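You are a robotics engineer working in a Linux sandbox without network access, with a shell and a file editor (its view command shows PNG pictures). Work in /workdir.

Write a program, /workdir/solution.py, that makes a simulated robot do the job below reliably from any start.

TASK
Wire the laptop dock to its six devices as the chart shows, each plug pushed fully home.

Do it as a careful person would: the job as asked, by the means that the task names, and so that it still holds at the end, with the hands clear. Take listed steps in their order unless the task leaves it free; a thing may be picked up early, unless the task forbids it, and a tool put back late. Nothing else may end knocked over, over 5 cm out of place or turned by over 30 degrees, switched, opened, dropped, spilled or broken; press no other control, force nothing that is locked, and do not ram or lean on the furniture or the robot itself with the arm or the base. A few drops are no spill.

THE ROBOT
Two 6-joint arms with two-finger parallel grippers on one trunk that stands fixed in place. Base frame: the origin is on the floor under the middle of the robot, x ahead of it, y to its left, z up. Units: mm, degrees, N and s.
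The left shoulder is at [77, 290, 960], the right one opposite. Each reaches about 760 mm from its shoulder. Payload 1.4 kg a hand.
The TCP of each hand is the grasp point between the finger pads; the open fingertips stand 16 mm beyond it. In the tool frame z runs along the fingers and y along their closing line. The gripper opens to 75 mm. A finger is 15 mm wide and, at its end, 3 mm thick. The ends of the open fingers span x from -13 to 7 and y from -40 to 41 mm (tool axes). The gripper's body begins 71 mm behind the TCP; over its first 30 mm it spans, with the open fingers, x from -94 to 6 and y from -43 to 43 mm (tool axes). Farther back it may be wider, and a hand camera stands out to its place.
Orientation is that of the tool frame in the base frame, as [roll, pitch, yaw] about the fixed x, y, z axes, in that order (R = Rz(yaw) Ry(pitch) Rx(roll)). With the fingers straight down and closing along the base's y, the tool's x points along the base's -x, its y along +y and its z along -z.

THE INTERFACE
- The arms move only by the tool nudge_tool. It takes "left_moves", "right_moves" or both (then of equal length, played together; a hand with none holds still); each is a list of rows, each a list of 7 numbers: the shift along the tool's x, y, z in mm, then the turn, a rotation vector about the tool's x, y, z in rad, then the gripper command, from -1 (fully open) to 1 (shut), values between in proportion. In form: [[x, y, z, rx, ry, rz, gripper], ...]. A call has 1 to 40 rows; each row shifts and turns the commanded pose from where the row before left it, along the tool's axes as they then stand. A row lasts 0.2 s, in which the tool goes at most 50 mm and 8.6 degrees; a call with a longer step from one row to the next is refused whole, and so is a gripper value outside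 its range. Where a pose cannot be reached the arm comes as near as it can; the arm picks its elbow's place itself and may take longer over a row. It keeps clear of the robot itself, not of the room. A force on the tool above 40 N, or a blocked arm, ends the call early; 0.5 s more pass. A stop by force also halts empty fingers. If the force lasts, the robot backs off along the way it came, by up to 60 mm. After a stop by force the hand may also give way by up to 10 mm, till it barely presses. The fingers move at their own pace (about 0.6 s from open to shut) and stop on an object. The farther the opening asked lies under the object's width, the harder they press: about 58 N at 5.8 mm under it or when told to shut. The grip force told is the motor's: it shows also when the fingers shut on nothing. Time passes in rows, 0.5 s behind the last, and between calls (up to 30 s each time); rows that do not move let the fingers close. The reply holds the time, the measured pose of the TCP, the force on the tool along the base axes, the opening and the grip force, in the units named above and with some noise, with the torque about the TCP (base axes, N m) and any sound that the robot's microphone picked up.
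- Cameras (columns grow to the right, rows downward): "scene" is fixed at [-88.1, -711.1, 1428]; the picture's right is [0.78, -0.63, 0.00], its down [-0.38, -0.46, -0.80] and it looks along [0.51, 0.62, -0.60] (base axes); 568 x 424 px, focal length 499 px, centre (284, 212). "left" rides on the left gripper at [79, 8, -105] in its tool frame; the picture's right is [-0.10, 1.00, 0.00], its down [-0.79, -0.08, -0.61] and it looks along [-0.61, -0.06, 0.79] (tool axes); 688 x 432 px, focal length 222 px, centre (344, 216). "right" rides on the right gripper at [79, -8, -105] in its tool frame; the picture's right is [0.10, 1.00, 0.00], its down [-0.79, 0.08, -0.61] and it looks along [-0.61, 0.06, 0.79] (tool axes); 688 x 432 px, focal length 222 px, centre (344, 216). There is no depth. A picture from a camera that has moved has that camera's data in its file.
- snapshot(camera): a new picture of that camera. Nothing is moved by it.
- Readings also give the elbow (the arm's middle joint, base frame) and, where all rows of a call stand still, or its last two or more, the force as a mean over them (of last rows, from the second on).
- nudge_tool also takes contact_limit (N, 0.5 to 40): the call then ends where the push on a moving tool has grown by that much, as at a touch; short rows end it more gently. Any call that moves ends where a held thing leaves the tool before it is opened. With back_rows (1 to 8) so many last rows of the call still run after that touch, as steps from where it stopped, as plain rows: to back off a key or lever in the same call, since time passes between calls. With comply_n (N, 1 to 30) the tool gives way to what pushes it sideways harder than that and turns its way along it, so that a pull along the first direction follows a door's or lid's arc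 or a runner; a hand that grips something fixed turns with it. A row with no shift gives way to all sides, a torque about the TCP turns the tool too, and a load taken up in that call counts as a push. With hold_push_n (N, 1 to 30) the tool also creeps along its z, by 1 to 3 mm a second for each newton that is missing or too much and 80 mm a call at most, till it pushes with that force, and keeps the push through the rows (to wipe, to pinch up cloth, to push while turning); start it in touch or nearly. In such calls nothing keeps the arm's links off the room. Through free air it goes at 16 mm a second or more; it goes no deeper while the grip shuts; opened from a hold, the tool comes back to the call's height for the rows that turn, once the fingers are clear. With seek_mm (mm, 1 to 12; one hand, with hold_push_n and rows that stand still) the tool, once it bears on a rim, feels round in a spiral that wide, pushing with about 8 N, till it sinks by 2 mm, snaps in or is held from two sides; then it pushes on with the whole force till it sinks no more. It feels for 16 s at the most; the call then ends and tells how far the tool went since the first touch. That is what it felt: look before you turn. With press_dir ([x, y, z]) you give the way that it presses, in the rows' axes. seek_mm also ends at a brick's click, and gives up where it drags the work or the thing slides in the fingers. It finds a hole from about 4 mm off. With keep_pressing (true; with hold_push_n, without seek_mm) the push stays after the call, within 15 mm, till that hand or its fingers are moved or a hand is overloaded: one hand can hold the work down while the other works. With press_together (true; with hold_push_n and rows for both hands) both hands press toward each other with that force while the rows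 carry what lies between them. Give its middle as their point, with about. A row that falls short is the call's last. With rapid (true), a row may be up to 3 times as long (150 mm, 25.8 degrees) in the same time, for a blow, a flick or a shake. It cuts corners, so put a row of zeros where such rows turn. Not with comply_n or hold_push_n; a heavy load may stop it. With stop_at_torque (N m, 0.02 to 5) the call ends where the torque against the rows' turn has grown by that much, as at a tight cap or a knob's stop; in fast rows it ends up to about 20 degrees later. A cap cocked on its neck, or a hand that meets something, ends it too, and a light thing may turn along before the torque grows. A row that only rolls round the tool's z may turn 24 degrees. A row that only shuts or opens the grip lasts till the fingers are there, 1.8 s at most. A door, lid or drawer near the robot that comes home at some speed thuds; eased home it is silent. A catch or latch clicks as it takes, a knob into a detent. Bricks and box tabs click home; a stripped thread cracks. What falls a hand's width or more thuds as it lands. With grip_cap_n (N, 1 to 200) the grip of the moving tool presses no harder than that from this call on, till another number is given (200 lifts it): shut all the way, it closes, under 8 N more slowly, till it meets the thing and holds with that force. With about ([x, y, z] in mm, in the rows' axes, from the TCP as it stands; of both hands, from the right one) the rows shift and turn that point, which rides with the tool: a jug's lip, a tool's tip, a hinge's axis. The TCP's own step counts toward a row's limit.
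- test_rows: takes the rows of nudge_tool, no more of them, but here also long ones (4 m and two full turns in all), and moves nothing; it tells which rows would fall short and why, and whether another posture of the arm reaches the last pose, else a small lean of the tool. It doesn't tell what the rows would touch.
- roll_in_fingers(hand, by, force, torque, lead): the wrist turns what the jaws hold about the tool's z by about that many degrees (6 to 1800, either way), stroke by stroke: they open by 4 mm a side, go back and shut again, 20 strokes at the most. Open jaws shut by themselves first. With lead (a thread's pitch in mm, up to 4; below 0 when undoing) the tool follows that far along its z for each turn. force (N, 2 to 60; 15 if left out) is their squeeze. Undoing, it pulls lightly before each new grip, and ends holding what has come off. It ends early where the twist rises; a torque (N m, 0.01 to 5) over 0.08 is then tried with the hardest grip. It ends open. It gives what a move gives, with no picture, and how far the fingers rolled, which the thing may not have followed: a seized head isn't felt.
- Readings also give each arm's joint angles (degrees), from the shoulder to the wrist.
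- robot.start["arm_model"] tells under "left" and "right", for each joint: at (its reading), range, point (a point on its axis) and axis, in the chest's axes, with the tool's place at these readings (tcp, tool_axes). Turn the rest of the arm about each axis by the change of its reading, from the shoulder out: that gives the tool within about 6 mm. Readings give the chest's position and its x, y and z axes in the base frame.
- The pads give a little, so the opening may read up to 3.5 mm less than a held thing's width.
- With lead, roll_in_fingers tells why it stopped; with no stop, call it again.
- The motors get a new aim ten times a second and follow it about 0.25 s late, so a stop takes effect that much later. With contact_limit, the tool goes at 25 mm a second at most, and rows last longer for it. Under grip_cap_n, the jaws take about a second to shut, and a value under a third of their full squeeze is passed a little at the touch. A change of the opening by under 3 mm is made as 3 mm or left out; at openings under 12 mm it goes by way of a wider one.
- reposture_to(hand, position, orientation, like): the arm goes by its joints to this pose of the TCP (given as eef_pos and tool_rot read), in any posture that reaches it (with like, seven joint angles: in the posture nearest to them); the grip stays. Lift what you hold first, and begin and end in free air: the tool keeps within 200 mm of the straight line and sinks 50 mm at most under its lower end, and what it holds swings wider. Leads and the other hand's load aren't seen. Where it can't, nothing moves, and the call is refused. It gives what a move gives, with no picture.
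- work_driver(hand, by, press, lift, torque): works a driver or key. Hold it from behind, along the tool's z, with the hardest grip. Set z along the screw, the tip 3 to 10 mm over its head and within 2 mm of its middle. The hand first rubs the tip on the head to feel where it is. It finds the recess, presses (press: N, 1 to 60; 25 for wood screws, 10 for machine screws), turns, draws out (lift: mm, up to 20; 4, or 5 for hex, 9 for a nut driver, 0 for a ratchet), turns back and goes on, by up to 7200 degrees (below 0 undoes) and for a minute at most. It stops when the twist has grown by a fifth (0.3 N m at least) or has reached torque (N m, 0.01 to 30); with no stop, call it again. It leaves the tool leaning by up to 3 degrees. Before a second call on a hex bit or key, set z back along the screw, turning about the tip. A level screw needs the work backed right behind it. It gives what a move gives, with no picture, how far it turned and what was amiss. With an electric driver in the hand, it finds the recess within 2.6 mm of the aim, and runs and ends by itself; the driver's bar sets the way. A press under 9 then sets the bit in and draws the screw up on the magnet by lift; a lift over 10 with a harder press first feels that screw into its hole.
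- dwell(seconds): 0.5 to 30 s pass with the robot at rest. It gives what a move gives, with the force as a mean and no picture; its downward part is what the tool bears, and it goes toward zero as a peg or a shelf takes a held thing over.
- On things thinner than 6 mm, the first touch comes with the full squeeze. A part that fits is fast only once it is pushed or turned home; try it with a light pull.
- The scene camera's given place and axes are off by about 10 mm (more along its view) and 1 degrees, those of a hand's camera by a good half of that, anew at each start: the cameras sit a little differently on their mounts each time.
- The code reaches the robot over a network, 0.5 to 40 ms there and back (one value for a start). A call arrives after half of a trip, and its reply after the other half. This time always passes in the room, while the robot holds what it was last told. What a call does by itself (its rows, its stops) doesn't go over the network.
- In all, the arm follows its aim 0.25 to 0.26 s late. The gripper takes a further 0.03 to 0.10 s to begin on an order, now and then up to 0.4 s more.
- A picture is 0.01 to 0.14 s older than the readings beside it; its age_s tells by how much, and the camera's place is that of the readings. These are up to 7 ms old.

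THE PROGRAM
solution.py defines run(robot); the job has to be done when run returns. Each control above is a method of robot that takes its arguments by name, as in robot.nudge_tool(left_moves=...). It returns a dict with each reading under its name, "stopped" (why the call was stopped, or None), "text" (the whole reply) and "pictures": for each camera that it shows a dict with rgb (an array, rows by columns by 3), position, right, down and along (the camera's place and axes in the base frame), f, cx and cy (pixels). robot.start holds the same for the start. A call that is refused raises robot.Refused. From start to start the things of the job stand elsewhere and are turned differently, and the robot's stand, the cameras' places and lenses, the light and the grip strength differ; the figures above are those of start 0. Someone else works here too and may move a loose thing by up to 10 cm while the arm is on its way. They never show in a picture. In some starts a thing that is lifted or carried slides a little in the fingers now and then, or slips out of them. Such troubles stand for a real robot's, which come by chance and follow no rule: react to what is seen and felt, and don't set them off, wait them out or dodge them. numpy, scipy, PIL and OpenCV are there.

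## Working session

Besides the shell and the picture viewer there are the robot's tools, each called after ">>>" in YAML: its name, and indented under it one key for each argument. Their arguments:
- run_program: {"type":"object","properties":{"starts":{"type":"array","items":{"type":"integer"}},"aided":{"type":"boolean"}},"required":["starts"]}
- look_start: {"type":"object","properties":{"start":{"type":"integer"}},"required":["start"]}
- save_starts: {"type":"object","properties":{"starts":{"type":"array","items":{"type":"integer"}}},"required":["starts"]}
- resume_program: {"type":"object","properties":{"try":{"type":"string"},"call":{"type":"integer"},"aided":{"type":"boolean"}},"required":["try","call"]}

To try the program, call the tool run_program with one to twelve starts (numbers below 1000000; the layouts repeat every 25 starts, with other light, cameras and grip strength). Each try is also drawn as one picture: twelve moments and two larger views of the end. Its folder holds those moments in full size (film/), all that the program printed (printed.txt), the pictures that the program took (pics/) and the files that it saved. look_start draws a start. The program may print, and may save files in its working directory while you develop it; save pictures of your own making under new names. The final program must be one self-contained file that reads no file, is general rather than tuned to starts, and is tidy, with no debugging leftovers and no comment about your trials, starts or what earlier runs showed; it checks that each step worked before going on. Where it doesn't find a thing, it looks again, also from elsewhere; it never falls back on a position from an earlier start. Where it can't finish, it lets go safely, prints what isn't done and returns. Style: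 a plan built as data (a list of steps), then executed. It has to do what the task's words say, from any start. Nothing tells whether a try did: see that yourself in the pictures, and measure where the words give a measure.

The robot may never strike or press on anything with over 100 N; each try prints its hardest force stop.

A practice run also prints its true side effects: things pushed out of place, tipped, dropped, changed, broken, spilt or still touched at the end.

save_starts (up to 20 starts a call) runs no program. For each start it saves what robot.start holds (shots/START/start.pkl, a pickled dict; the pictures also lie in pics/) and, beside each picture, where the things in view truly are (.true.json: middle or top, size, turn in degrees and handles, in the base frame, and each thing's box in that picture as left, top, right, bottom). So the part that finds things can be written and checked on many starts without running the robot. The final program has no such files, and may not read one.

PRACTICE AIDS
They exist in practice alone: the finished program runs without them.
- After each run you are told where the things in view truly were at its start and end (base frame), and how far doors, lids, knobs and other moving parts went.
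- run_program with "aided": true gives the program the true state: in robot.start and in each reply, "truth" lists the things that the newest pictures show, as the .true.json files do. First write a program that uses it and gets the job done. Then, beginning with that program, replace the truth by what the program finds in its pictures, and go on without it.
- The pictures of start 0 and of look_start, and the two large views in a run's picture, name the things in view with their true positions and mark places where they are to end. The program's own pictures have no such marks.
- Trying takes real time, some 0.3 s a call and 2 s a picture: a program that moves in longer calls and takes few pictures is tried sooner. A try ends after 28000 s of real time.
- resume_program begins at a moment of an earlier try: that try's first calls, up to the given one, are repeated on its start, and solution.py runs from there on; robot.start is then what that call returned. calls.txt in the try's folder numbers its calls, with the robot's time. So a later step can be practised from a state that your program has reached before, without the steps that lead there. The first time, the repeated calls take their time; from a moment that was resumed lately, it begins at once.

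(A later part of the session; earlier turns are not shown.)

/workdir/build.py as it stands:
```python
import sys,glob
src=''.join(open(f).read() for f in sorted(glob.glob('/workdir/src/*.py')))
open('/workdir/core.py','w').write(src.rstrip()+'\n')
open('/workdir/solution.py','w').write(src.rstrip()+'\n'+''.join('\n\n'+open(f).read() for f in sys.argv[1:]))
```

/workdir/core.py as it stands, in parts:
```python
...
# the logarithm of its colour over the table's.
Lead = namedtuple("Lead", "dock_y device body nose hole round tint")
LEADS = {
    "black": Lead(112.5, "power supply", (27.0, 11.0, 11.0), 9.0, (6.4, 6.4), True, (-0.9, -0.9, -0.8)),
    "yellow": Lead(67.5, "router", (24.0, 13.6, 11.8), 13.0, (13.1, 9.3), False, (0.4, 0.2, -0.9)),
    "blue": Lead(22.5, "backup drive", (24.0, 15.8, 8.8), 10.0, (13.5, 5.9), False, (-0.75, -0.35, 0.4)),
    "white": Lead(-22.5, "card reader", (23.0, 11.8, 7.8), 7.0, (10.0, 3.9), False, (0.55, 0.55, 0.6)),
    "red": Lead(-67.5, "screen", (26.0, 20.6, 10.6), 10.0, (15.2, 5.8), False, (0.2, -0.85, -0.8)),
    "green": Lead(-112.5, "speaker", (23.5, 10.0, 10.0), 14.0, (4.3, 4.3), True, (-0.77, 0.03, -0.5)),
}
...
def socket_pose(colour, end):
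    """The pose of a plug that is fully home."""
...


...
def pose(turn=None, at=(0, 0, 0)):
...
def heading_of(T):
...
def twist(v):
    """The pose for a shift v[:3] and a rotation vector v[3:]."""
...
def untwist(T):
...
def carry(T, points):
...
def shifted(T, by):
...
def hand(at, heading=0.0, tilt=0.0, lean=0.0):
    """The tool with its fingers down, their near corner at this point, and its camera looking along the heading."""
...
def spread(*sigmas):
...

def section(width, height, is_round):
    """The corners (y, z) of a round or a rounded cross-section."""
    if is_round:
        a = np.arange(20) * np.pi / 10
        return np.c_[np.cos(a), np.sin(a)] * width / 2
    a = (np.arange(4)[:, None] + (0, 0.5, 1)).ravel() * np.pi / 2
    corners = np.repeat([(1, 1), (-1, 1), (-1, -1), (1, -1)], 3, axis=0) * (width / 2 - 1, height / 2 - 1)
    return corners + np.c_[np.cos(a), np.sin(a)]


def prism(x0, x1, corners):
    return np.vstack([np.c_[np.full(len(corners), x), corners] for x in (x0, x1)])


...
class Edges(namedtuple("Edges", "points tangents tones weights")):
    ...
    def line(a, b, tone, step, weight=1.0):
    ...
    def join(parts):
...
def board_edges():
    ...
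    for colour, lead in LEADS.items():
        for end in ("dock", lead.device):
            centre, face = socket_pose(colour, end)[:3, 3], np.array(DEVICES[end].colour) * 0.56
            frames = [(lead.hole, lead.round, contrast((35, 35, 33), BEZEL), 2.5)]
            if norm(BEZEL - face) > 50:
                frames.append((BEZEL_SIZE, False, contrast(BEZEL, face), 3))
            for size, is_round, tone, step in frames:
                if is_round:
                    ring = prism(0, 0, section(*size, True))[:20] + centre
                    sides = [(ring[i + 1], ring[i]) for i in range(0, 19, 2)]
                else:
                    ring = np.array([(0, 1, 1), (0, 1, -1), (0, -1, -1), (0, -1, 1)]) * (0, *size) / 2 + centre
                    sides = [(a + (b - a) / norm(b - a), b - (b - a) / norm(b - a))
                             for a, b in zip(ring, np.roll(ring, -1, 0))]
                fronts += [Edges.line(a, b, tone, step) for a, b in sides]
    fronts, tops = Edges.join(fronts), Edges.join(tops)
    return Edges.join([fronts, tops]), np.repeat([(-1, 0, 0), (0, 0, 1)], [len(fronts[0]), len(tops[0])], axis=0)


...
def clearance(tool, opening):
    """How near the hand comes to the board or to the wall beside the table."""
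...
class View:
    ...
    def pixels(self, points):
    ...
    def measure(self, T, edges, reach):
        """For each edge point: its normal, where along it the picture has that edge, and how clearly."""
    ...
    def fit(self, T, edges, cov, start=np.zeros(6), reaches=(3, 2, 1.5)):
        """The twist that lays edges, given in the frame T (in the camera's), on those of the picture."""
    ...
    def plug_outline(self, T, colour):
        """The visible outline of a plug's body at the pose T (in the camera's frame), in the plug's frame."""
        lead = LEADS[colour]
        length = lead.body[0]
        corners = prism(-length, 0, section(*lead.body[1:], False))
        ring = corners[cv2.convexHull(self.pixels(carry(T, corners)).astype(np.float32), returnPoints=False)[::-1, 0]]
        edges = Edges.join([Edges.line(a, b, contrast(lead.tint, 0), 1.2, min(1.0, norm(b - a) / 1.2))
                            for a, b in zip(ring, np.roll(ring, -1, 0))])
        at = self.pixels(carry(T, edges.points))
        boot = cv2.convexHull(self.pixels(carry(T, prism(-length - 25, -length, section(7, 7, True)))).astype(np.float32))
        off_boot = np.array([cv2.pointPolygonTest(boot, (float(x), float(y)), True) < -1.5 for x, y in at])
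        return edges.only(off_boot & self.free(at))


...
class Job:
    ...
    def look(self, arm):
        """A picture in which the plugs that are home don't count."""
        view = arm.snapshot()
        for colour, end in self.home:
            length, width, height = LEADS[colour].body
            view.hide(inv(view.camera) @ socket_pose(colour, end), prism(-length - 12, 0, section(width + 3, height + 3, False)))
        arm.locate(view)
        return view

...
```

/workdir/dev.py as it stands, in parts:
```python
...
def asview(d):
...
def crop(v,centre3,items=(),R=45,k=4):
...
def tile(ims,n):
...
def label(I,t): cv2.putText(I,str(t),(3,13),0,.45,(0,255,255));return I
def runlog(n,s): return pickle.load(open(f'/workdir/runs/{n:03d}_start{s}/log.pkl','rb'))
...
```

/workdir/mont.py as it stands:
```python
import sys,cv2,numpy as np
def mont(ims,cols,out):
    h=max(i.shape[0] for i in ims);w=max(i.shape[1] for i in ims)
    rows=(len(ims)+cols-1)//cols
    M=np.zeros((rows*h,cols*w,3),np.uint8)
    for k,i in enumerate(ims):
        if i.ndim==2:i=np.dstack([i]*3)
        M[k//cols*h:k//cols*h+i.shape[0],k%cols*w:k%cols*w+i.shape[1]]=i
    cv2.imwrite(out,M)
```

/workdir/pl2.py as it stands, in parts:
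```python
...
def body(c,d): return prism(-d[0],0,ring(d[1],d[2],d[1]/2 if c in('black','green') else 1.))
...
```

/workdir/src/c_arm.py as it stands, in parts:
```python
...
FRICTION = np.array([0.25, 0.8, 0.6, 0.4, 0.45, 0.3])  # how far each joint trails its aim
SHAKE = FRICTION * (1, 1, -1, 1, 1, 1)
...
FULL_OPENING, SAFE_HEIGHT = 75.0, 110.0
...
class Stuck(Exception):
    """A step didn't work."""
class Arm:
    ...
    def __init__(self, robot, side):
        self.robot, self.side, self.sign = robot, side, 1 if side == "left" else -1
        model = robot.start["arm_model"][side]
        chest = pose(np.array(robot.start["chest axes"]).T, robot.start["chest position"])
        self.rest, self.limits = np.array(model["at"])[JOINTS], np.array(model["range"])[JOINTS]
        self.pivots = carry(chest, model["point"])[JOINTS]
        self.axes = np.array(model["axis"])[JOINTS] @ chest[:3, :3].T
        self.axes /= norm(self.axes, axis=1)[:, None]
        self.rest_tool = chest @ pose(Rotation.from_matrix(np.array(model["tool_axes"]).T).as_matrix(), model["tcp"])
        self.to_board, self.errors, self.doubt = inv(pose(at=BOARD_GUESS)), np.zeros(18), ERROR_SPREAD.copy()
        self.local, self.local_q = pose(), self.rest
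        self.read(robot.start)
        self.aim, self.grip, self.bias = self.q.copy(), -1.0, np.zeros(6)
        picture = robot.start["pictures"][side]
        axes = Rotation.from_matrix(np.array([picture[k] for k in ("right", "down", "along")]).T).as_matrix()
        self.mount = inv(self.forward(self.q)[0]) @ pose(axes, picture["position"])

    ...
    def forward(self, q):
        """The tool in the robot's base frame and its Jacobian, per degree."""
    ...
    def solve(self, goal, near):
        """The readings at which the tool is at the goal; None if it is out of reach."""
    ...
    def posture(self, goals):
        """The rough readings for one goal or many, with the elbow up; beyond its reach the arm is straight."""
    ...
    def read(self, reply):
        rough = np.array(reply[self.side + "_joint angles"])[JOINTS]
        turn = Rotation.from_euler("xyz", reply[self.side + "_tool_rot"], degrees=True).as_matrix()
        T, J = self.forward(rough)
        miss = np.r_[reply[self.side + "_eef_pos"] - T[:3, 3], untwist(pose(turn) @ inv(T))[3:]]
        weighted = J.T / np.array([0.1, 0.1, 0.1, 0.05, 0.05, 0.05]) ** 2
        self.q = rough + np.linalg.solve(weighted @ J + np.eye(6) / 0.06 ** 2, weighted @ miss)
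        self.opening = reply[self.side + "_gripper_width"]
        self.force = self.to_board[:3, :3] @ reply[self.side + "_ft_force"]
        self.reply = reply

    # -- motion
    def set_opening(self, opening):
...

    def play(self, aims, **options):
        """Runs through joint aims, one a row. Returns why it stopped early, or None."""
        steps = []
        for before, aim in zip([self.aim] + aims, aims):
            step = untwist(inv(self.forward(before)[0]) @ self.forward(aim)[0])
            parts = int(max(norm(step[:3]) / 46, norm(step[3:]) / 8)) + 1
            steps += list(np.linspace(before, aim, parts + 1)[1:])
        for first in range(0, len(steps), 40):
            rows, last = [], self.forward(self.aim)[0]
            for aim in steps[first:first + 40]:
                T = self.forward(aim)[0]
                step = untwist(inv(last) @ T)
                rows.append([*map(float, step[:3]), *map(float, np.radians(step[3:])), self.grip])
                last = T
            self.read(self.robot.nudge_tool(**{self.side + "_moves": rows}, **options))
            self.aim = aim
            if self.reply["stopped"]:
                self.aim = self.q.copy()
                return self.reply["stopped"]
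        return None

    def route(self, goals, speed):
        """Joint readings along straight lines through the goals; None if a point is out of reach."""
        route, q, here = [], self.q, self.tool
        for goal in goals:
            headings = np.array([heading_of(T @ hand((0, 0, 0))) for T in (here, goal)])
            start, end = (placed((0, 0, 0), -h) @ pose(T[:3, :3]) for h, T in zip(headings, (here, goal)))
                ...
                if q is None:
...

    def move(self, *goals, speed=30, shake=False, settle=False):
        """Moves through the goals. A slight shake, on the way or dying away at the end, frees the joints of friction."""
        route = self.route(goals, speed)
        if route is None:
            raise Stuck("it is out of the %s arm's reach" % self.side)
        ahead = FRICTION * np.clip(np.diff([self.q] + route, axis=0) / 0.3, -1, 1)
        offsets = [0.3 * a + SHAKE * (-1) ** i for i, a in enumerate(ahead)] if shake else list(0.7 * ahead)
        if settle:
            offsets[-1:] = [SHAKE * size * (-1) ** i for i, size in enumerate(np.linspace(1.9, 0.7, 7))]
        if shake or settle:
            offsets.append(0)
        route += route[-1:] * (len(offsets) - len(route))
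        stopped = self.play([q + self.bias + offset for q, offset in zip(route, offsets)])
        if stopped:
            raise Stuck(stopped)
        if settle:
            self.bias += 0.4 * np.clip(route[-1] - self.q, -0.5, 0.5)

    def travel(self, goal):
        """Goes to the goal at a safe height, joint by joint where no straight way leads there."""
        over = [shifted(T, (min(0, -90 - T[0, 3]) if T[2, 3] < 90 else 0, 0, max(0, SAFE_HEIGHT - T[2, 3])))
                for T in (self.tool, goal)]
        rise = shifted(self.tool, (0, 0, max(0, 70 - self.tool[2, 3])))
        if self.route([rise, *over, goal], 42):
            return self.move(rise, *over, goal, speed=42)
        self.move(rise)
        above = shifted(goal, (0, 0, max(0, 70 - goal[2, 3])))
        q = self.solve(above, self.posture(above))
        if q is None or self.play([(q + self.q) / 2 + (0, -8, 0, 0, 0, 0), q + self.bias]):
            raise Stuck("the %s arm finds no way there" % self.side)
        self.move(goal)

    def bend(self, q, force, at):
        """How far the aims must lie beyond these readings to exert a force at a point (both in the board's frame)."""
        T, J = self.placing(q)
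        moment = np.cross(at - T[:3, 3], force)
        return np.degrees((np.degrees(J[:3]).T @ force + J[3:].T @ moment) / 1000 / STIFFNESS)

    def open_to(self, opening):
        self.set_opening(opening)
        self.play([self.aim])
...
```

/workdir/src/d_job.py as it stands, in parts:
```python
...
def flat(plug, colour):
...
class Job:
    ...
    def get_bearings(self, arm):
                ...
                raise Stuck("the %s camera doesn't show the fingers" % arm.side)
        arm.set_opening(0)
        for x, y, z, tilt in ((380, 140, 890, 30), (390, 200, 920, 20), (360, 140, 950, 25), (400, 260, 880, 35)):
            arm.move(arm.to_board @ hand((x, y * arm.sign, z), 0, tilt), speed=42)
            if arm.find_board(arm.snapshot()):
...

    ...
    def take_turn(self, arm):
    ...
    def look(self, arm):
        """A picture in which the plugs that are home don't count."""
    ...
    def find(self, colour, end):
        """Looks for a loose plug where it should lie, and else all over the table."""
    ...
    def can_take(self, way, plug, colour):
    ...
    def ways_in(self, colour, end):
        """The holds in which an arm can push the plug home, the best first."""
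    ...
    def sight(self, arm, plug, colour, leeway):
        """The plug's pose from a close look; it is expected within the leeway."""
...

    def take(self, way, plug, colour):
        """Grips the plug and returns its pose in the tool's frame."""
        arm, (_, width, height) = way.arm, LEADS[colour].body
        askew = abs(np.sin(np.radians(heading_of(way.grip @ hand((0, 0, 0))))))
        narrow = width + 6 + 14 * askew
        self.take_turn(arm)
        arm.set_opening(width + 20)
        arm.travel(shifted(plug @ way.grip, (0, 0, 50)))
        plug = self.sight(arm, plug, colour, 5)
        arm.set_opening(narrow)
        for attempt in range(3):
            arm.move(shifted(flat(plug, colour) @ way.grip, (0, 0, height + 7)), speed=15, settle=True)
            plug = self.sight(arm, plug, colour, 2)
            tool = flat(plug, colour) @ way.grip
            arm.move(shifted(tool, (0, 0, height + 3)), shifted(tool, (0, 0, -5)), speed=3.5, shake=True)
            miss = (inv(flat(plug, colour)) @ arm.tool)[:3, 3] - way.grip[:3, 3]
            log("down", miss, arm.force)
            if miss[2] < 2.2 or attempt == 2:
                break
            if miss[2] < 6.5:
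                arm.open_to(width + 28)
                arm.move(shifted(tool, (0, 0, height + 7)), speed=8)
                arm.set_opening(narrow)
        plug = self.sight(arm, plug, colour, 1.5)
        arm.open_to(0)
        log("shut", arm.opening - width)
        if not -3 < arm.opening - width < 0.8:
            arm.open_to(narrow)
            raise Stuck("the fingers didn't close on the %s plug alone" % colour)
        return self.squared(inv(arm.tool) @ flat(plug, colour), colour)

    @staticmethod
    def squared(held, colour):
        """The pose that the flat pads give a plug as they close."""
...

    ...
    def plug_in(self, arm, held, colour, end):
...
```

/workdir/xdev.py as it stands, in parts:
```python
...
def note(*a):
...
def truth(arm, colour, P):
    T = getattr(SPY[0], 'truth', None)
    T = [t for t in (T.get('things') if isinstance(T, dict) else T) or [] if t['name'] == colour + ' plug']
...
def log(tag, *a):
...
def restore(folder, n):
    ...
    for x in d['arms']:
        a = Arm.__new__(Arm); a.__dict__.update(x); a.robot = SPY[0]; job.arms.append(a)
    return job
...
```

View /workdir/v/a.png

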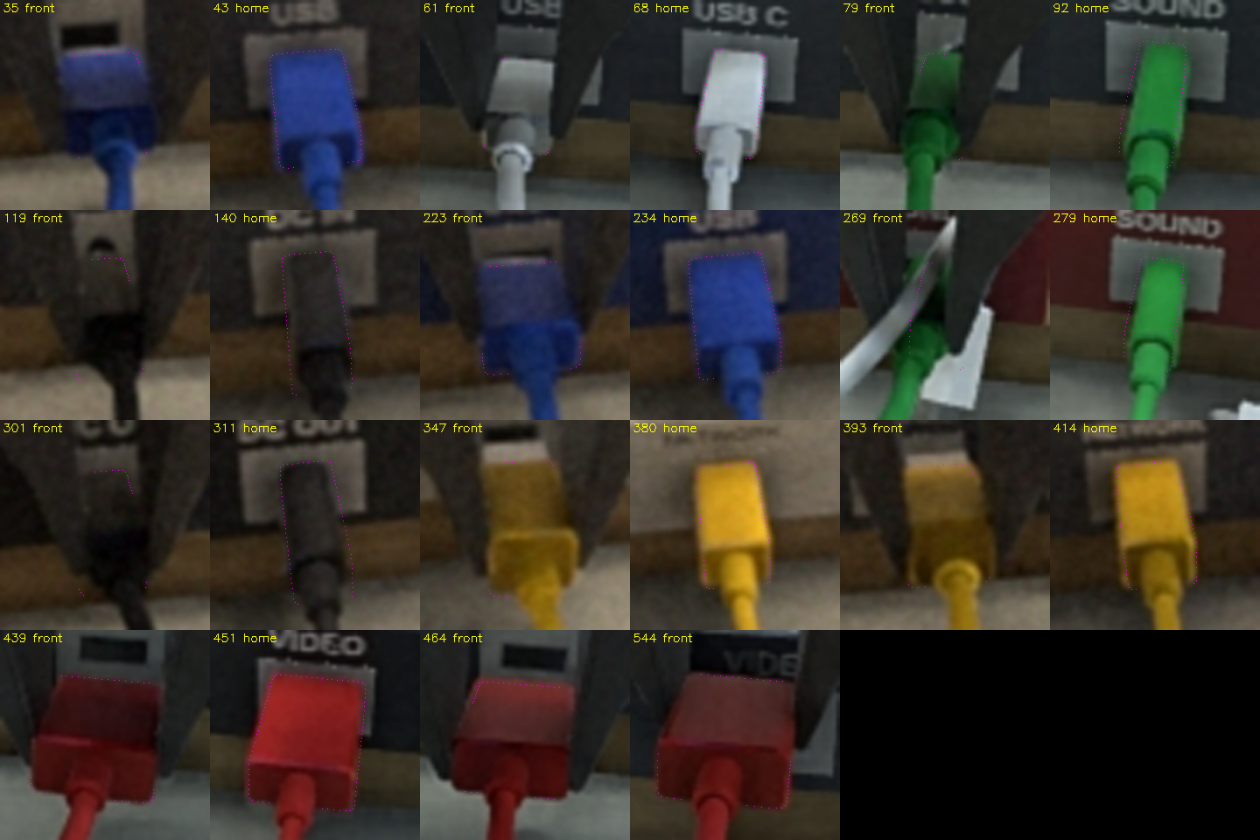

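```bash
cd /workdir; python3 - <<'E'
s=open('src/c_arm.py').read()
a=s.index("    def play(self, aims"); b=s.index("    def route(self")
s=s[:a]+'''    def play(self, aims, rapid=False):
        """Runs through joint aims, one a row. Returns why it stopped early, or None."""
        steps, self.heard = [], ""
        for before, aim in zip([self.aim] + aims, aims):
            step = untwist(inv(self.forward(before)[0]) @ self.forward(aim)[0])
            parts = int(max(norm(step[:3]) / 47, norm(step[3:]) / 8.2) / (3 if rapid else 1)) + 1
            steps += list(np.linspace(before, aim, parts + 1)[1:])
        for first in range(0, len(steps), 40):
            rows, last = [], self.forward(self.aim)[0]
            for aim in steps[first:first + 40]:
                T = self.forward(aim)[0]
                step = untwist(inv(last) @ T)
                rows.append([*map(float, step[:3]), *map(float, np.radians(step[3:])), self.grip])
                last = T
            self.read(self.robot.nudge_tool(**{self.side + "_moves": rows}, rapid=rapid))
            self.aim, stopped = aim, self.reply["stopped"]
            if stopped:
                self.read(self.robot.dwell(seconds=0.8))
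                self.aim = self.q.copy()
                return stopped
        return None

'''+s[b:]
s=s.replace('''        self.reply = reply
''','''        self.heard += " ".join(line for line in reply["text"].splitlines() if line.startswith("heard"))
        self.reply = reply
''').replace("        self.read(robot.start)\n","        self.heard = \"\"\n        self.read(robot.start)\n")
a=s.index("    def move(self"); b=s.index("    def bend(self")
s=s[:a]+'''    def move(self, *goals, speed=30, shake=False, settle=False):
        """Moves through the goals. A slight shake, on the way or dying away at the end, frees the joints of friction."""
        route = self.route(goals, speed)
        if route is None:
            raise Stuck("it is out of the %s arm's reach" % self.side)
        ahead = FRICTION * np.clip(np.diff([self.q] + route, axis=0) / 0.3, -1, 1)
        offsets = [0.3 * a + SHAKE * (-1) ** i for i, a in enumerate(ahead)] if shake else list(0.7 * ahead)
        if settle:
            offsets[-1:] = [SHAKE * size * (-1) ** i for i, size in enumerate(np.linspace(1.9, 0.7, 7))]
        if shake or settle:
            offsets.append(0)
        route += route[-1:] * (len(offsets) - len(route))
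        stopped = self.play([q + self.bias + offset for q, offset in zip(route, offsets)])
        if stopped:
            raise Stuck(stopped)
        if settle:
            miss = np.clip(route[-1] - self.q, -1.5, 1.5)
            self.bias += miss - 0.6 * np.clip(miss, -0.5, 0.5)

    def hover(self, goal, speed=15, within=2.5):
        """Comes to rest this near the goal, in free air."""
        for _ in range(4):
            self.move(goal, speed=speed, settle=True)
            if norm(self.tool[:3, 3] - goal[:3, 3]) < within:
                break

    def travel(self, goal, opening=None):
        """Goes to the goal at a safe height, joint by joint where no straight way leads there."""
        if self.tool[2, 3] < 60:
            self.move(shifted(self.tool, (0, 0, 70 - self.tool[2, 3])), speed=20)
        if opening is not None:
            self.set_opening(opening)
        over = [shifted(T, (min(0, -90 - T[0, 3]) if T[2, 3] < 90 else 0, 0, max(0, SAFE_HEIGHT - T[2, 3])))
                for T in (self.tool, goal)]
        if self.route([*over, goal], 42):
            return self.move(*over, goal, speed=42)
        above = shifted(goal, (0, 0, max(0, 70 - goal[2, 3])))
        q = self.solve(above, self.posture(above))
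        if q is None or self.play([(q + self.q) / 2 + (0, -8, 0, 0, 0, 0), q + self.bias]):
            raise Stuck("the %s arm finds no way there" % self.side)
        self.move(goal)

'''+s[b:]
open('src/c_arm.py','w').write(s)

s=open('src/d_job.py').read()
s=s.replace('''        arm.set_opening(0)
        arm.travel(goal)
''','''        arm.travel(goal, opening=0)
''').replace('''                    arm.set_opening(0)
                    arm.travel(shifted(start, (-25, 0, 55)))
''','''                    arm.travel(shifted(start, (-25, 0, 55)), opening=0)
''')
a=s.index("    def take(self"); b=s.index("    @staticmethod\n    def squared")
s=s[:a]+'''    def take(self, way, plug, colour):
        """Grips the plug and returns its pose in the tool's frame."""
        arm, (_, width, height) = way.arm, LEADS[colour].body
        askew = abs(np.sin(np.radians(heading_of(way.grip @ hand((0, 0, 0))))))
        self.take_turn(arm)
        arm.travel(shifted(plug @ way.grip, (0, 0, 50)), opening=width + 20)
        plug = self.sight(arm, plug, colour, 5)
        for room in (13, 7, 7, 5.5):
            opening = width + room + 14 * askew
            while opening > width + room and clearance(flat(plug, colour) @ way.grip, opening) < 2.5:
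                opening -= 1
            arm.set_opening(opening)
            arm.hover(shifted(flat(plug, colour) @ way.grip, (0, 0, height + 7)), within=room / 4)
            plug = self.sight(arm, plug, colour, 2)
            tool = flat(plug, colour) @ way.grip
            arm.move(shifted(tool, (0, 0, height + 3)), shifted(tool, (0, 0, -6)), speed=4, shake=True)
            miss = (inv(flat(plug, colour)) @ arm.tool)[:3, 3] - way.grip[:3, 3]
            log("down", miss, arm.force)
            if miss[2] < 3.3:
                plug = self.sight(arm, plug, colour, 1.5)
                arm.open_to(0)
                log("shut", arm.opening - width)
                if -3 < arm.opening - width < 0.8:
                    return self.squared(inv(arm.tool) @ flat(plug, colour), colour)
            if miss[2] < 6.5:
                arm.open_to(width + 26)
            arm.move(shifted(arm.tool, (0, 0, 22)), speed=8)
        raise Stuck("the fingers didn't close on the %s plug alone" % colour)

'''+s[b:]
open('src/d_job.py','w').write(s)
s=open('xdev.py').read()
s=s.replace("a.__dict__.update(x); a.robot","a.heard = ''; a.__dict__.update(x); a.robot")
open('xdev.py','w').write(s)
E
cat > e10.py <<'E'
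def experiment(robot):
    job = restore('011_start2', 23)
    for colour, end in (('blue', 'dock'), ('green', 'dock'), ('white', 'dock')):
        plug = job.find(colour, end); way = next(w for w in job.ways_in(colour, end) if job.can_take(w, plug, colour)); arm = way.arm
        held = job.take(way, plug, colour)
        socket, nose = socket_pose(colour, end), LEADS[colour].nose
        plug = arm.tool @ held; raised = shifted(plug, (0, 0, 50)) @ pose(at=(-10, 0, 0))
        arm.move(raised @ inv(held), shifted(raised, (min(0, -60 - raised[0, 3]), 0, 0)) @ inv(held), shifted(socket, (-65, 0, 25)) @ inv(held), shifted(socket, (-nose - 14, 0, 2)) @ inv(held), speed=22)
        job.look(arm)
        for k, off in enumerate([(0, 3), (0, -3), (3, 0), (-2.2, -2.2), (-2.2, 2.2)] * 2):
            target = shifted(socket, (0, *off))
            arm.hover(shifted(target, (-nose - 7, 0, 0)) @ inv(held), speed=5, within=1.8)
            arm.move(shifted(target, (-nose + 5, 0, -1)) @ inv(held), speed=2, shake=True)
            p0 = (arm.tool @ held)[:3, 3] - socket[:3, 3]
            at = shifted(target, (p0[0], 0, 0)); q0 = arm.solve(at @ inv(held), arm.q)
            qy, qz = (arm.solve(shifted(at, d) @ inv(held), q0) - q0 for d in ((0, 1, 0), (0, 0, 1)))
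            b = arm.bend(q0, np.array([1, 0, -0.05]), at[:3, 3])
            n = 32; t = np.arange(n) / (n - 1)
            if k < 5:
                r, a = 6.5 * np.sqrt(t), 2 * np.pi * 2.6 * t; F = np.where(np.arange(n) % 2, 0, 5.5); sh = np.zeros(n)
            else:
                r, a = 8 * np.sqrt(t), 2 * np.pi * 3.2 * t; F = np.full(n, 3.5); sh = (-1.) ** np.arange(n)
            aims = [q0 + arm.bias + F[i] * b + r[i] * (np.cos(a[i]) * qz + np.sin(a[i]) * qy) + sh[i] * SHAKE for i in range(n)]
            aims += [q0 + arm.bias + f * b for f in (6, 10, 10, 5, 1)]
            arm.play(aims); p1 = (arm.tool @ held)[:3, 3] - socket[:3, 3]
            note(colour, 'peck' if k < 5 else 'slide', off, p0, '->', p1, 'IN' if p1[0] - p0[0] > 3 else '')
            here = arm.tool; q = arm.q
            for pull in (4, 9, 14):
                arm.play([q + arm.bias - f * b for f in ((pull / 2, pull, 0) if pull > 4 else (2, 2.5, 0))]) if (arm.tool @ held)[0, 3] > p0[0] + 1.5 else None
        job.plug_in(arm, held, colour, end)
E
python3 build.py xdev.py e10.py
```

```text
(no output)
```

>>> resume_program:
  try: "011_start2"
  call: 23

```text
start 2: the program crashed; ended at 43 s after 5 calls; force stops 0; side effects: none; picture: runs/014_start2/film.png
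truly, at the start (base frame, mm): black lead middle [358.0, 194.0, 743.0]; black plug middle [366.0, 381.0, 745.0], turned -3.0 degrees; black plug middle [350.0, 9.0, 745.0], turned 177.0 degrees; yellow lead middle [433.0, -270.0, 743.0]; yellow plug middle [442.0, -81.0, 746.0], turned -3.0 degrees; yellow plug middle [424.0, -459.0, 746.0], turned 177.0 degrees; blue lead middle [507.0, 218.0, 743.0]; blue plug middle [504.0, 405.0, 744.0], turned 1.0 degrees; blue plug middle [509.0, 31.0, 744.0], turned -179.0 degrees; white lead middle [483.0, -233.0, 743.0]; white plug middle [502.0, -47.0, 744.0], turned -6.0 degrees; white plug middle [465.0, -419.0, 744.0], turned 174.0 degrees; red lead middle [423.0, 173.0, 743.0]; red plug middle [413.0, 358.0, 745.0], turned 3.0 degrees; red plug middle [433.0, -13.0, 745.0], turned -177.0 degrees; green lead middle [370.0, -236.0, 743.0]
truly, at the end (base frame, mm): black lead middle [358.0, 194.0, 743.0]; black plug middle [366.0, 381.0, 745.0], turned -3.0 degrees; black plug middle [350.0, 9.0, 745.0], turned 177.0 degrees; yellow lead middle [433.0, -270.0, 743.0]; yellow plug middle [442.0, -81.0, 746.0], turned -3.0 degrees; yellow plug middle [424.0, -459.0, 746.0], turned 177.0 degrees; blue lead middle [507.0, 218.0, 743.0]; blue plug middle [504.0, 405.0, 744.0], turned 1.0 degrees; blue plug middle [509.0, 31.0, 744.0], turned -179.0 degrees; white lead middle [483.0, -233.0, 743.0]; white plug middle [502.0, -47.0, 744.0], turned -6.0 degrees; white plug middle [465.0, -419.0, 744.0], turned 174.0 degrees; red lead middle [423.0, 173.0, 743.0]; red plug middle [413.0, 358.0, 745.0], turned 3.0 degrees; red plug middle [433.0, -13.0, 745.0], turned -177.0 degrees; green lead middle [370.0, -236.0, 743.0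]
Traceback (most recent call last):
  File "solution.py", line 1173, in run
    try: (globals().get('experiment') or _run)(SPY[0])
         ~~~~~~~~~~~~~~~~~~~~~~~~~~~~~~~~~~~~~^^^^^^^^
  File "solution.py", line 1183, in experiment
    held = job.take(way, plug, colour)
  File "solution.py", line 948, in take
    plug = self.sight(arm, plug, colour, 5)
  File "solution.py", line 937, in sight
    log("sight", arm, view, colour, plug @ twist(fit.twist), fit)
    ~~~^^^^^^^^^^^^^^^^^^^^^^^^^^^^^^^^^^^^^^^^^^^^^^^^^^^^^^^^^^
  File "solution.py", line 1149, in log
    note(tag, colour, show(P), fit and 'share %.2f/%.0f d %s' % (fit.share, fit.count, fit.twist), 'board %.2f/%.0f %s' % (b.share, b.count, b.twist), 'open %.1f' % arm.opening, truth(arm, colour, P))
                                                                                                                                                                                  ~~~~~^^^^^^^^^^^^^^^^
  File "solution.py", line 1140, in truth
    T = [t for t in (T.get('things') if isinstance(T, dict) else T) or [] if t['name'] == colour + ' plug']
                    ^^^^^^^^^^^^^^^^^^^^^^^^^^^^^^^^^^^^^^^^^^^^^^^^^^^^^
TypeError: 'function' object is not iterable
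```

```bash
cd /workdir; cat runs/014*/log.txt | grep -v sight | cut -c1-150
```

```text
[26 38s] survey ['0.93']
[28 43s] Traceback (most recent call last):
  File "solution.py", line 1173, in run
    try: (globals().get('experiment') or _run)(SPY[0])
         ~~~~~~~~~~~~~~~~~~~~~~~~~~~~~~~~~~~~~^^^^^^^^
  File "solution.py", line 1183, in experiment
    held = job.take(way, plug, colour)
  File "solution.py", line 948, in take
    ~~~^^^^^^^^^^^^^^^^^^^^^^^^^^^^^^^^^^^^^^^^^^^^^^^^^^^^^^^^^^
  File "solution.py", line 1149, in log
    note(tag, colour, show(P), fit and 'share %.2f/%.0f d %s' % (fit.share, fit.count, fit.twist), 'board %.2f/%.0f %s' % (b.share, b.count, b.twist),
                                                                                                                                                      
  File "solution.py", line 1140, in truth
    T = [t for t in (T.get('things') if isinstance(T, dict) else T) or [] if t['name'] == colour + ' plug']
                    ^^^^^^^^^^^^^^^^^^^^^^^^^^^^^^^^^^^^^^^^^^^^^^^^^^^^^
TypeError: 'function' object is not iterable

[28 43s] end
```

```bash
cd /workdir; sed -i "s/T = getattr(SPY\[0\], 'truth', None)/T = SPY[0].__dict__.get('truth')/" xdev.py; python3 build.py xdev.py e10.py
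```

```text
(no output)
```

>>> resume_program:
  try: "011_start2"
  call: 23

```text
start 2: the program ran to its end; ended at 844 s after 283 calls; force stops 0; side effects: none; picture: runs/015_start2/film.png
truly, at the start (base frame, mm): black lead middle [358.0, 194.0, 743.0]; black plug middle [366.0, 381.0, 745.0], turned -3.0 degrees; black plug middle [350.0, 9.0, 745.0], turned 177.0 degrees; yellow lead middle [433.0, -270.0, 743.0]; yellow plug middle [442.0, -81.0, 746.0], turned -3.0 degrees; yellow plug middle [424.0, -459.0, 746.0], turned 177.0 degrees; blue lead middle [507.0, 218.0, 743.0]; blue plug middle [504.0, 405.0, 744.0], turned 1.0 degrees; blue plug middle [509.0, 31.0, 744.0], turned -179.0 degrees; white lead middle [483.0, -233.0, 743.0]; white plug middle [502.0, -47.0, 744.0], turned -6.0 degrees; white plug middle [465.0, -419.0, 744.0], turned 174.0 degrees; red lead middle [423.0, 173.0, 743.0]; red plug middle [413.0, 358.0, 745.0], turned 3.0 degrees; red plug middle [433.0, -13.0, 745.0], turned -177.0 degrees; green lead middle [370.0, -236.0, 743.0]
truly, at the end (base frame, mm): black lead middle [358.0, 194.0, 743.0]; black plug middle [350.0, 9.0, 745.0], turned 177.0 degrees; yellow lead middle [429.0, -270.0, 743.0]; yellow plug middle [431.0, -80.0, 746.0], turned -5.0 degrees; yellow plug middle [424.0, -459.0, 746.0], turned 177.0 degrees; blue lead middle [460.0, 121.0, 753.0]; blue plug middle [547.0, -8.0, 772.0], turned -90.0 degrees; white lead middle [459.0, -178.0, 750.0]; white plug middle [545.0, -53.0, 771.0], turned -89.0 degrees; white plug middle [466.0, -360.0, 744.0], turned -167.0 degrees; red lead middle [423.0, 173.0, 743.0]; red plug middle [433.0, -13.0, 745.0], turned -177.0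 degrees; green lead middle [421.0, -247.0, 749.0]; green plug middle [549.0, -143.0, 771.0], turned -90.0 degrees; green plug middle [366.0, -425.0, 745.0], turned 178.0 degrees; wiring chart middle [866.0, -36.0, 873.0], turned -98.0 degrees
```

```bash
cd /workdir; cat runs/015*/log.txt | grep -v sight | cut -c1-150
```

```text
[26 38s] survey ['0.93']
[31 48s] down [ 0.2  3.  -0.1] [-0.4  0.1  2.3]
[33 49s] shut -0.80
[41 78s] blue peck (0, 3) [-6.6  0.4  3.1] -> [-2.9  0.3  3.5] IN
[49 104s] blue peck (0, -3) [-6.4 -0.7  0.4] -> [-3.5 -0.1  3.2] 
[57 131s] blue peck (3, 0) [-6.6  0.8  3.4] -> [-3.4 -0.2  3.1] IN
[64 154s] blue peck (-2.2, -2.2) [-7.  -3.8  2.2] -> [-6.2 -0.5 -1.9] 
[69 176s] blue peck (-2.2, 2.2) [-6.6 -4.2  5.2] -> [-3.7 -0.7  3.6] 
[76 197s] blue slide (0, 3) [-6.6  0.3  6.9] -> [-4.1 -0.9  4.8] 
[81 212s] blue slide (0, -3) [-7.  -1.5  2. ] -> [-6.4 -2.4 -0.9] 
[84 225s] blue slide (3, 0) [-5.8  0.4  4.2] -> [-3.5 -0.3  3.7] 
[92 247s] blue slide (-2.2, -2.2) [-6.5 -2.8  3.2] -> [-6.2 -2.6  3.5] 
[98 268s] blue slide (-2.2, 2.2) [-8.5 -4.3  3.9] -> [-7.4 -4.6  8.4] 
[100 270s] front blue (-27.7 20.7 35.1 | r0.0 p-0.1 y0.0) None board 0.92/328 [ 0.5  0.4  0.3 -0.   0.1 -0.1] open 15.0 
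[103 275s] offer [ 3.3 -2.3  2.4] [-3.8  2.8  0. ]
[104 277s] offer [ 2.   0.4 -4.8] [-2.4  2.   0.8]
[105 279s] offer [ 3.7 -0.6 -0.1] [-1.7  0.5 -0.1]
[106 282s] push 15 [-2.  -0.3  1.2  0.2 -0.1 -0. ] [-3.5  2.4 -1.4] None False
[107 286s]    ! ['heard: snap']
[107 286s] push 23 [ 2.6 -0.2  0.9  0.2 -0.9  0.3] [-3.   2.2 -1.5] None True
[110 288s] home blue (-0.3 22.5 29.5 | r0.0 p0.0 y0.0) None board 0.95/368 [-1.7  0.9 -0.1  0.  -0.1 -0.1] open 23.9 
[113 294s] survey ['0.96']
[118 304s] down [-1.2 -0.5  2.5] [-0.6 -0.8  6.1]
[120 305s] shut -1.10
[129 335s] green peck (0, 3) [-13.5   1.3   3. ] -> [-13.3  -0.5   2.5] 
[133 355s] green peck (0, -3) [-12.3   0.   -1.4] -> [-7.7  1.6 -1.2] IN
[139 377s] green peck (3, 0) [-13.3   2.9  -0.8] -> [-13.5   3.1   1.2] 
[144 399s] green peck (-2.2, -2.2) [-11.6  -0.6  -1.5] -> [-7.7 -0.4 -0.8] IN
[151 423s] green peck (-2.2, 2.2) [-13.5  -1.9   2.2] -> [-13.5  -1.    3.1] 
[154 436s] green slide (0, 3) [-13.3   1.2   1.2] -> [-11.7   1.7  -1.1] 
[157 448s] green slide (0, -3) [-10.6   0.1  -1.6] -> [-6.4  0.8 -1.2] IN
[163 466s] green slide (3, 0) [-13.4   5.1   1. ] -> [-14.3   4.4   2.8] 
[166 478s] green slide (-2.2, -2.2) [-13.2  -1.2  -0.1] -> [-9.2 -0.2 -1.2] IN
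[171 493s] green slide (-2.2, 2.2) [-13.2  -1.3   3.2] -> [-13.4  -2.4   5. ] 
[173 496s] front green (-31.5 -112.0 34.8 | r0.2 p-0.2 y-0.2) None board 0.93/288 [-0.7  0.5  0.2 -0.  -0.1  0.2] open 8.9 
[176 500s] offer [ 2.9 -0.8 -3. ] [-1.8 -0.4 -0.6]
[177 502s] offer [ 2.9 -0.2 -3. ] [-1.3 -0.2 -1.1]
[178 503s] offer [ 2.5 -0.1 -2.8] [ 0.9  0.3 -0.8]
[179 506s] offer [ 1.5 -1.2 -2.1] [-0.7  0.2 -2.5]
[180 508s] offer [ 1.2  0.1 -1.5] [ 1.4  1.9 -1.7]
[181 510s] offer [ 0.5 -0.6  1.5] [ 2.3  1.1 -1.9]
[182 513s] push 15 [-12.7  -2.2   1.3  -0.9   2.2   0.4] [-3.8 -0.2 -0.4] None False
[183 516s]    ! ['stops so far: 1', 'stopped in row 11 (right hand): the arm was blocked; the commanded pose is now the measured one']
[184 517s] push 23 [-13.4  -2.7   1.8  -0.5   2.5   0.5] [-1.5 -0.3 -0.1] stopped in row 11 (right hand): the arm was blocked; the commanded pose is n
[185 520s]    ! ['stops so far: 2', 'stopped in row 11 (right hand): the arm was blocked; the commanded pose is now the measured one']
[186 521s] push 32 [-13.6  -3.7   7.4  -0.1   2.6   0.6] [-2.  -0.5  1.4] stopped in row 11 (right hand): the arm was blocked; the commanded pose is n
[190 528s] offer [ 1.  -4.2 -4.2] [-1.8 -0.3  1.3]
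[191 530s] offer [ 0.8 -3.  -3.7] [-1.  -0.1 -0.7]
[192 532s] offer [ 0.5 -0.5 -3.1] [-0.5 -0.3 -0.2]
[193 534s] offer [ 0.4  0.1 -2.2] [-1.6 -1.2 -0.5]
[194 537s] offer [ 0.9 -0.1 -1.1] [-0.3 -0.3 -0.9]
[195 539s] offer [ 0.7  0.7 -0. ] [-0.7 -0.  -0.7]
[196 542s] push 15 [-11.9  -2.   -0.4  -0.8   1.9   0.4] [-5.7 -1.4  1.9] None False
[197 545s]    ! ['stops so far: 3', 'stopped in row 10 (right hand): the arm was blocked; the commanded pose is now the measured one']
[198 546s] push 23 [-13.1  -2.5   0.9  -0.6   2.1   0.8] [-0.9  0.1  0.9] stopped in row 10 (right hand): the arm was blocked; the commanded pose is n
[199 549s]    ! ['stops so far: 4', 'stopped in row 12 (right hand): the arm was blocked; the commanded pose is now the measured one']
[200 550s] push 32 [-12.8  -2.7   9.9  -0.1   2.    0.7] [-2.  -1.2  1.3] stopped in row 12 (right hand): the arm was blocked; the commanded pose is n
[204 556s] offer [ 3.2 -1.2 -1.7] [-3.7 -0.7 -0.4]
[205 558s] offer [ 3.4 -1.  -1.2] [-2.  -0.5 -2. ]
[206 559s] offer [ 3.4 -0.  -1.4] [1.6 0.5 2. ]
[207 561s] offer [ 3.3 -0.5 -1.4] [-3.1 -0.1 -0.6]
[208 563s] offer [ 3.2 -0.6 -1.5] [-0.8  1.1  0.4]
[209 564s] offer [ 3.1  0.6 -1.1] [-0.2 -0.2 -1.3]
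[210 567s] push 15 [-4.2 -1.4 -1.8 -0.7  0.5 -0.3] [-5.5 -2.1  1.1] None False
[211 572s]    ! ['heard: snap', 'stops so far: 4']
[211 572s] push 23 [ 0.8 -1.5 -1.3 -0.4 -0.3  0. ] [-2.   1.  -1.1] None True
[214 574s] home green (-0.3 -112.5 29.5 | r0.0 p0.0 y0.0) None board 0.93/316 [ 0.5  0.8  0.  -0.  -0.1 -0. ] open 18.1 
[216 576s] survey ['0.96']
[222 587s] down [-1.6 -2.5 -0.4] [-0.1 -0.9  2.7]
[224 588s] shut -0.20
[233 619s] white peck (0, 3) [-6.8  0.5  2.1] -> [-5.6  0.5  2.5] 
[240 645s] white peck (0, -3) [-6.5  0.3  1.8] -> [-6.4 -0.1  1.6] 
[247 674s] white peck (3, 0) [-12.3   1.7  -1.1] -> [-13.3  -0.    0.9] 
[253 698s] white peck (-2.2, -2.2) [-8.1 -1.5  0.2] -> [-5.3 -0.8  0.1] 
[260 722s] white peck (-2.2, 2.2) [-6.9 -1.4  2. ] -> [-7.5 -0.9  4.5] 
[263 734s] white slide (0, 3) [-7.3  1.8  3.8] -> [-6.9  0.6  1.6] 
[269 754s] white slide (0, -3) [-7.4  0.7 -5.4] -> [-5.9 -0.9  0.4] 
[275 773s] white slide (3, 0) [-7.7  5.2 -0.6] -> [-7.   3.6  4.4] 
[280 790s] white slide (-2.2, -2.2) [-8.1 -1.3  0.6] -> [-6.7 -0.2  0.4] 
[284 805s] white slide (-2.2, 2.2) [-7.2 -0.9  2.4] -> [-5.6 -1.2  2.1] 
[286 808s] front white (-17.0 -21.6 36.3 | r0.4 p-0.8 y-0.3) None board 0.94/293 [-1.   0.1  0.2  0.1 -0.   0.2] open 11.6 
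[289 812s] offer [ 0.4  0.4 -0.8] [-2.1 -0.6  0.2]
[290 815s] push 15 [-6.3  0.2 -0.3 -0.2  0.9  0.7] [-1.8  0.  -0.1] None False
[291 819s] push 23 [-6.2  0.2 -0.  -0.3  1.   0.8] [-4.5  0.9  0.2] None False
[292 822s]    ! ['stops so far: 5', 'stopped in row 12 (right hand): the arm was blocked; the commanded pose is now the measured one']
[293 823s] push 32 [-7.2 -3.2  6.9 -0.1  1.6  0.9] [-2.5 -0.4  0.6] stopped in row 12 (right hand): the arm was blocked; the commanded pose is now the
[297 830s] offer [ 0.8  0.3 -1.3] [-4.7 -2.   0.5]
[298 831s] offer [ 0.8  0.5 -1.7] [-0.8  0.5  0.4]
[299 833s] offer [ 0.9  0.2 -1.7] [-0.2  0.7  0.1]
[300 834s] offer [ 0.5  0.3 -2. ] [-0.7  0.2  0.2]
[301 837s] offer [ 0.4 -2.6 -2.5] [-1.5 -0.3 -3.5]
[302 839s] offer [-0.9 -1.1 -1.6] [-5.6 -2.1  1.6]
[303 842s]    ! ['heard: snap', 'stops so far: 5']
[303 842s] push 15 [-1.3 -2.  -1.5 -0.2 -0.1  0.1] [-2.  -0.5 -0.3] None True
[306 844s] home white (-0.3 -22.5 29.5 | r0.0 p0.0 y0.0) None board 0.94/325 [ 1.   0.7 -0.2  0.   0.1  0. ] open 19.6 
[306 844s] end
```

```bash
cd /workdir; ls -l --time-style=full-iso runs/015_start2/{solution.py,log.txt,film.png} runs/011_start2/{solution.py,state_23.pkl,state_581.pkl,log.txt,film.png} | cut -c24-; cat > s7.py <<'E'
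from dev import *
from core import *
L=runlog(11,2)+runlog(15,2);ims=[]
for c in ('black','green'):
    V=[d for d in L if d.get('colour')==c and d['tag']=='sight']
    for d in (V[0],V[2],V[-3],V[-1]):
        v=asview(d);I=crop(v,carry(d['P'],(-16,0,0)),[],30,5).astype(float);I=(255*(I/255)**(.6 if c=='black' else .85)).astype(np.uint8)
        ims.append(label(I,d['n']))
cv2.imwrite('v/a.png',tile(ims,4))
E
python3 s7.py
```

```text
t 1547228 1970-01-01 00:00:00.000000000 +0000 runs/011_start2/film.png
t   41336 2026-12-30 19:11:49.597357786 +0000 runs/011_start2/log.txt
t   60380 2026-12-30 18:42:44.805089239 +0000 runs/011_start2/solution.py
t   11175 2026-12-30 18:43:20.336303012 +0000 runs/011_start2/state_23.pkl
t    9644 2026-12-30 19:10:59.627056070 +0000 runs/011_start2/state_581.pkl
t 1395934 1970-01-01 00:00:00.000000000 +0000 runs/015_start2/film.png
t    8469 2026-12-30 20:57:17.922439794 +0000 runs/015_start2/log.txt
t   63354 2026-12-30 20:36:09.463656370 +0000 runs/015_start2/solution.py
```

View /workdir/v/a.png

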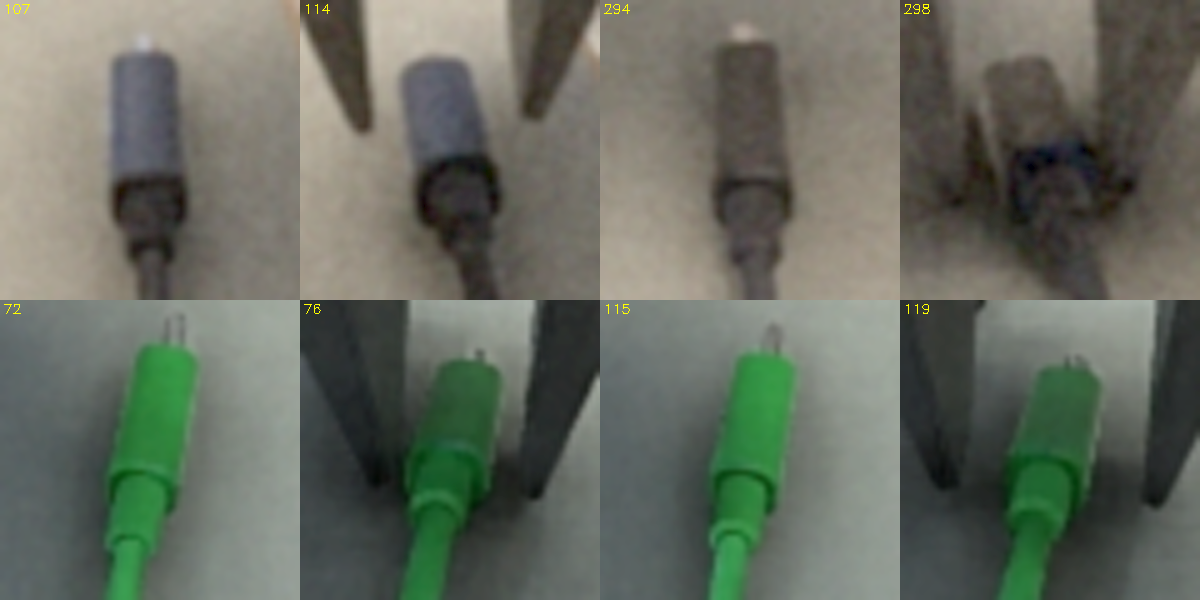

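```bash
cd /workdir; python3 - <<'E'
s=open('src/a_geometry.py').read()
a=s.index("def section("); b=s.index("def prism(")
s=s[:a]+'''def section(width, height, radius=0.0):
    """The 16 corners (y, z) of a rounded rectangle."""
    a = (np.arange(4)[:, None] + (0, 0.34, 0.66, 1)).ravel() * np.pi / 2
    corners = np.repeat([(1, 1), (-1, 1), (-1, -1), (1, -1)], 4, axis=0) * (width / 2 - radius, height / 2 - radius)
    return corners + radius * np.c_[np.cos(a), np.sin(a)]


'''+s[b:]
s=s.replace('''                    ring = prism(0, 0, section(*size, True))[:20] + centre
                    sides = [(ring[i + 1], ring[i]) for i in range(0, 19, 2)]
''','''                    a = np.arange(20) * np.pi / 10
                    ring = np.c_[0 * a, np.cos(a), np.sin(a)] * size[0] / 2 + centre
                    sides = zip(ring[1::2], ring[::2])
''')
s=s.replace('"dock_y device body nose hole round tint"','"dock_y device body radius nose hole round tint"')
for b in ("(27.0, 11.0, 11.0), ","(24.0, 13.6, 11.8), ","(24.0, 15.8, 8.8), ","(23.0, 11.8, 7.8), ","(26.0, 20.6, 10.6), ","(23.5, 10.0, 10.0), "):
    assert b in s; s=s.replace(b,b+"1.0, ")
open('src/a_geometry.py','w').write(s)
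s=open('src/b_view.py').read()
s=s.replace("section(*lead.body[1:], False)","section(*lead.body[1:], lead.radius)").replace("section(7, 7, True)","section(7, 7, 3.5)")
open('src/b_view.py','w').write(s)
s=open('src/d_job.py').read()
s=s.replace("section(width + 3, height + 3, False)","section(width + 3, height + 3)")
open('src/d_job.py','w').write(s)
E
python3 build.py; cat > s8.py <<'E'
from dev import *
from core import *
import core
from scipy.optimize import minimize
L=runlog(11,2)+runlog(15,2)
for c in LEADS:
    V=[d for d in L if d.get('colour')==c and d['tag'] in('sight','home') and d['located']]
    V=[d for d in V if d['tag']=='home']+[d for d in V if d['tag']=='sight'][::1+len(V)//16]
    VV=[(asview(d),d) for d in V];l0=LEADS[c]
    def cost(p,pr=False):
        LEADS[c]=l0._replace(body=tuple(p[:3]),radius=min(p[3],p[2]/2));tot=[]
        for v,d in VV:
            home=d['tag']=='home';P=d['P'] if home else flat(d['P'],c)
            seen=inv(v.camera)@P;cov=spread(.4,.6,.4,.6,.6,.6) if home else spread(3,2,1,.5,.7,3);st=np.zeros(6)
            for _ in range(2): f=v.fit(seen,v.plug_outline(seen@twist(st),c),cov,st,(3,2));st=f.twist
            e=v.plug_outline(seen@twist(st),c);T=seen@twist(st);n,t,cl=v.measure(T,e,2);m=(v.pixels(carry(T,e.points))*n).sum(1)-t
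            w=e.weights;tot.append(((w*cl*np.exp(-(m/.5)**2)).sum()/w.sum())-0.004*st@inv(cov)@st)
        return -np.mean(tot)
    p=np.array([*l0.body,3 if c in('black','green') else 1.5]);best=cost(p);c0=cost(np.array([*l0.body,1]))
    for step in (1,.5,.25):
        for rep in range(2):
            for i,k in enumerate((1,.6,.6,1)):
                for sg in (1,-1):
                    q=p.copy();q[i]+=sg*step*k
                    if q[3]<.2: continue
                    x=cost(q)
                    if x<best: best,p=x,q;break
    print(c,len(VV),l0.body,p,'%.3f -> %.3f'%(-c0,-best),flush=True)
E
time python3 s8.py
```

```text
black 6 (27.0, 11.0, 11.0) [27.   10.25 11.15  3.75] 0.394 -> 0.747
yellow 10 (24.0, 13.6, 11.8) [23.  13.  12.7  2.5] 0.598 -> 0.708
blue 14 (24.0, 15.8, 8.8) [24.25 15.35  8.8   2.5 ] 0.619 -> 0.752
white 14 (23.0, 11.8, 7.8) [22.5  12.55  7.65  2.5 ] 0.692 -> 0.833
red 13 (26.0, 20.6, 10.6) [26.75 20.45 10.6   2.  ] 0.656 -> 0.715
green 9 (23.5, 10.0, 10.0) [23.  10.3  9.4  3. ] 0.471 -> 0.501
real	0m15.976s
user	0m15.874s
sys	0m0.274s
```

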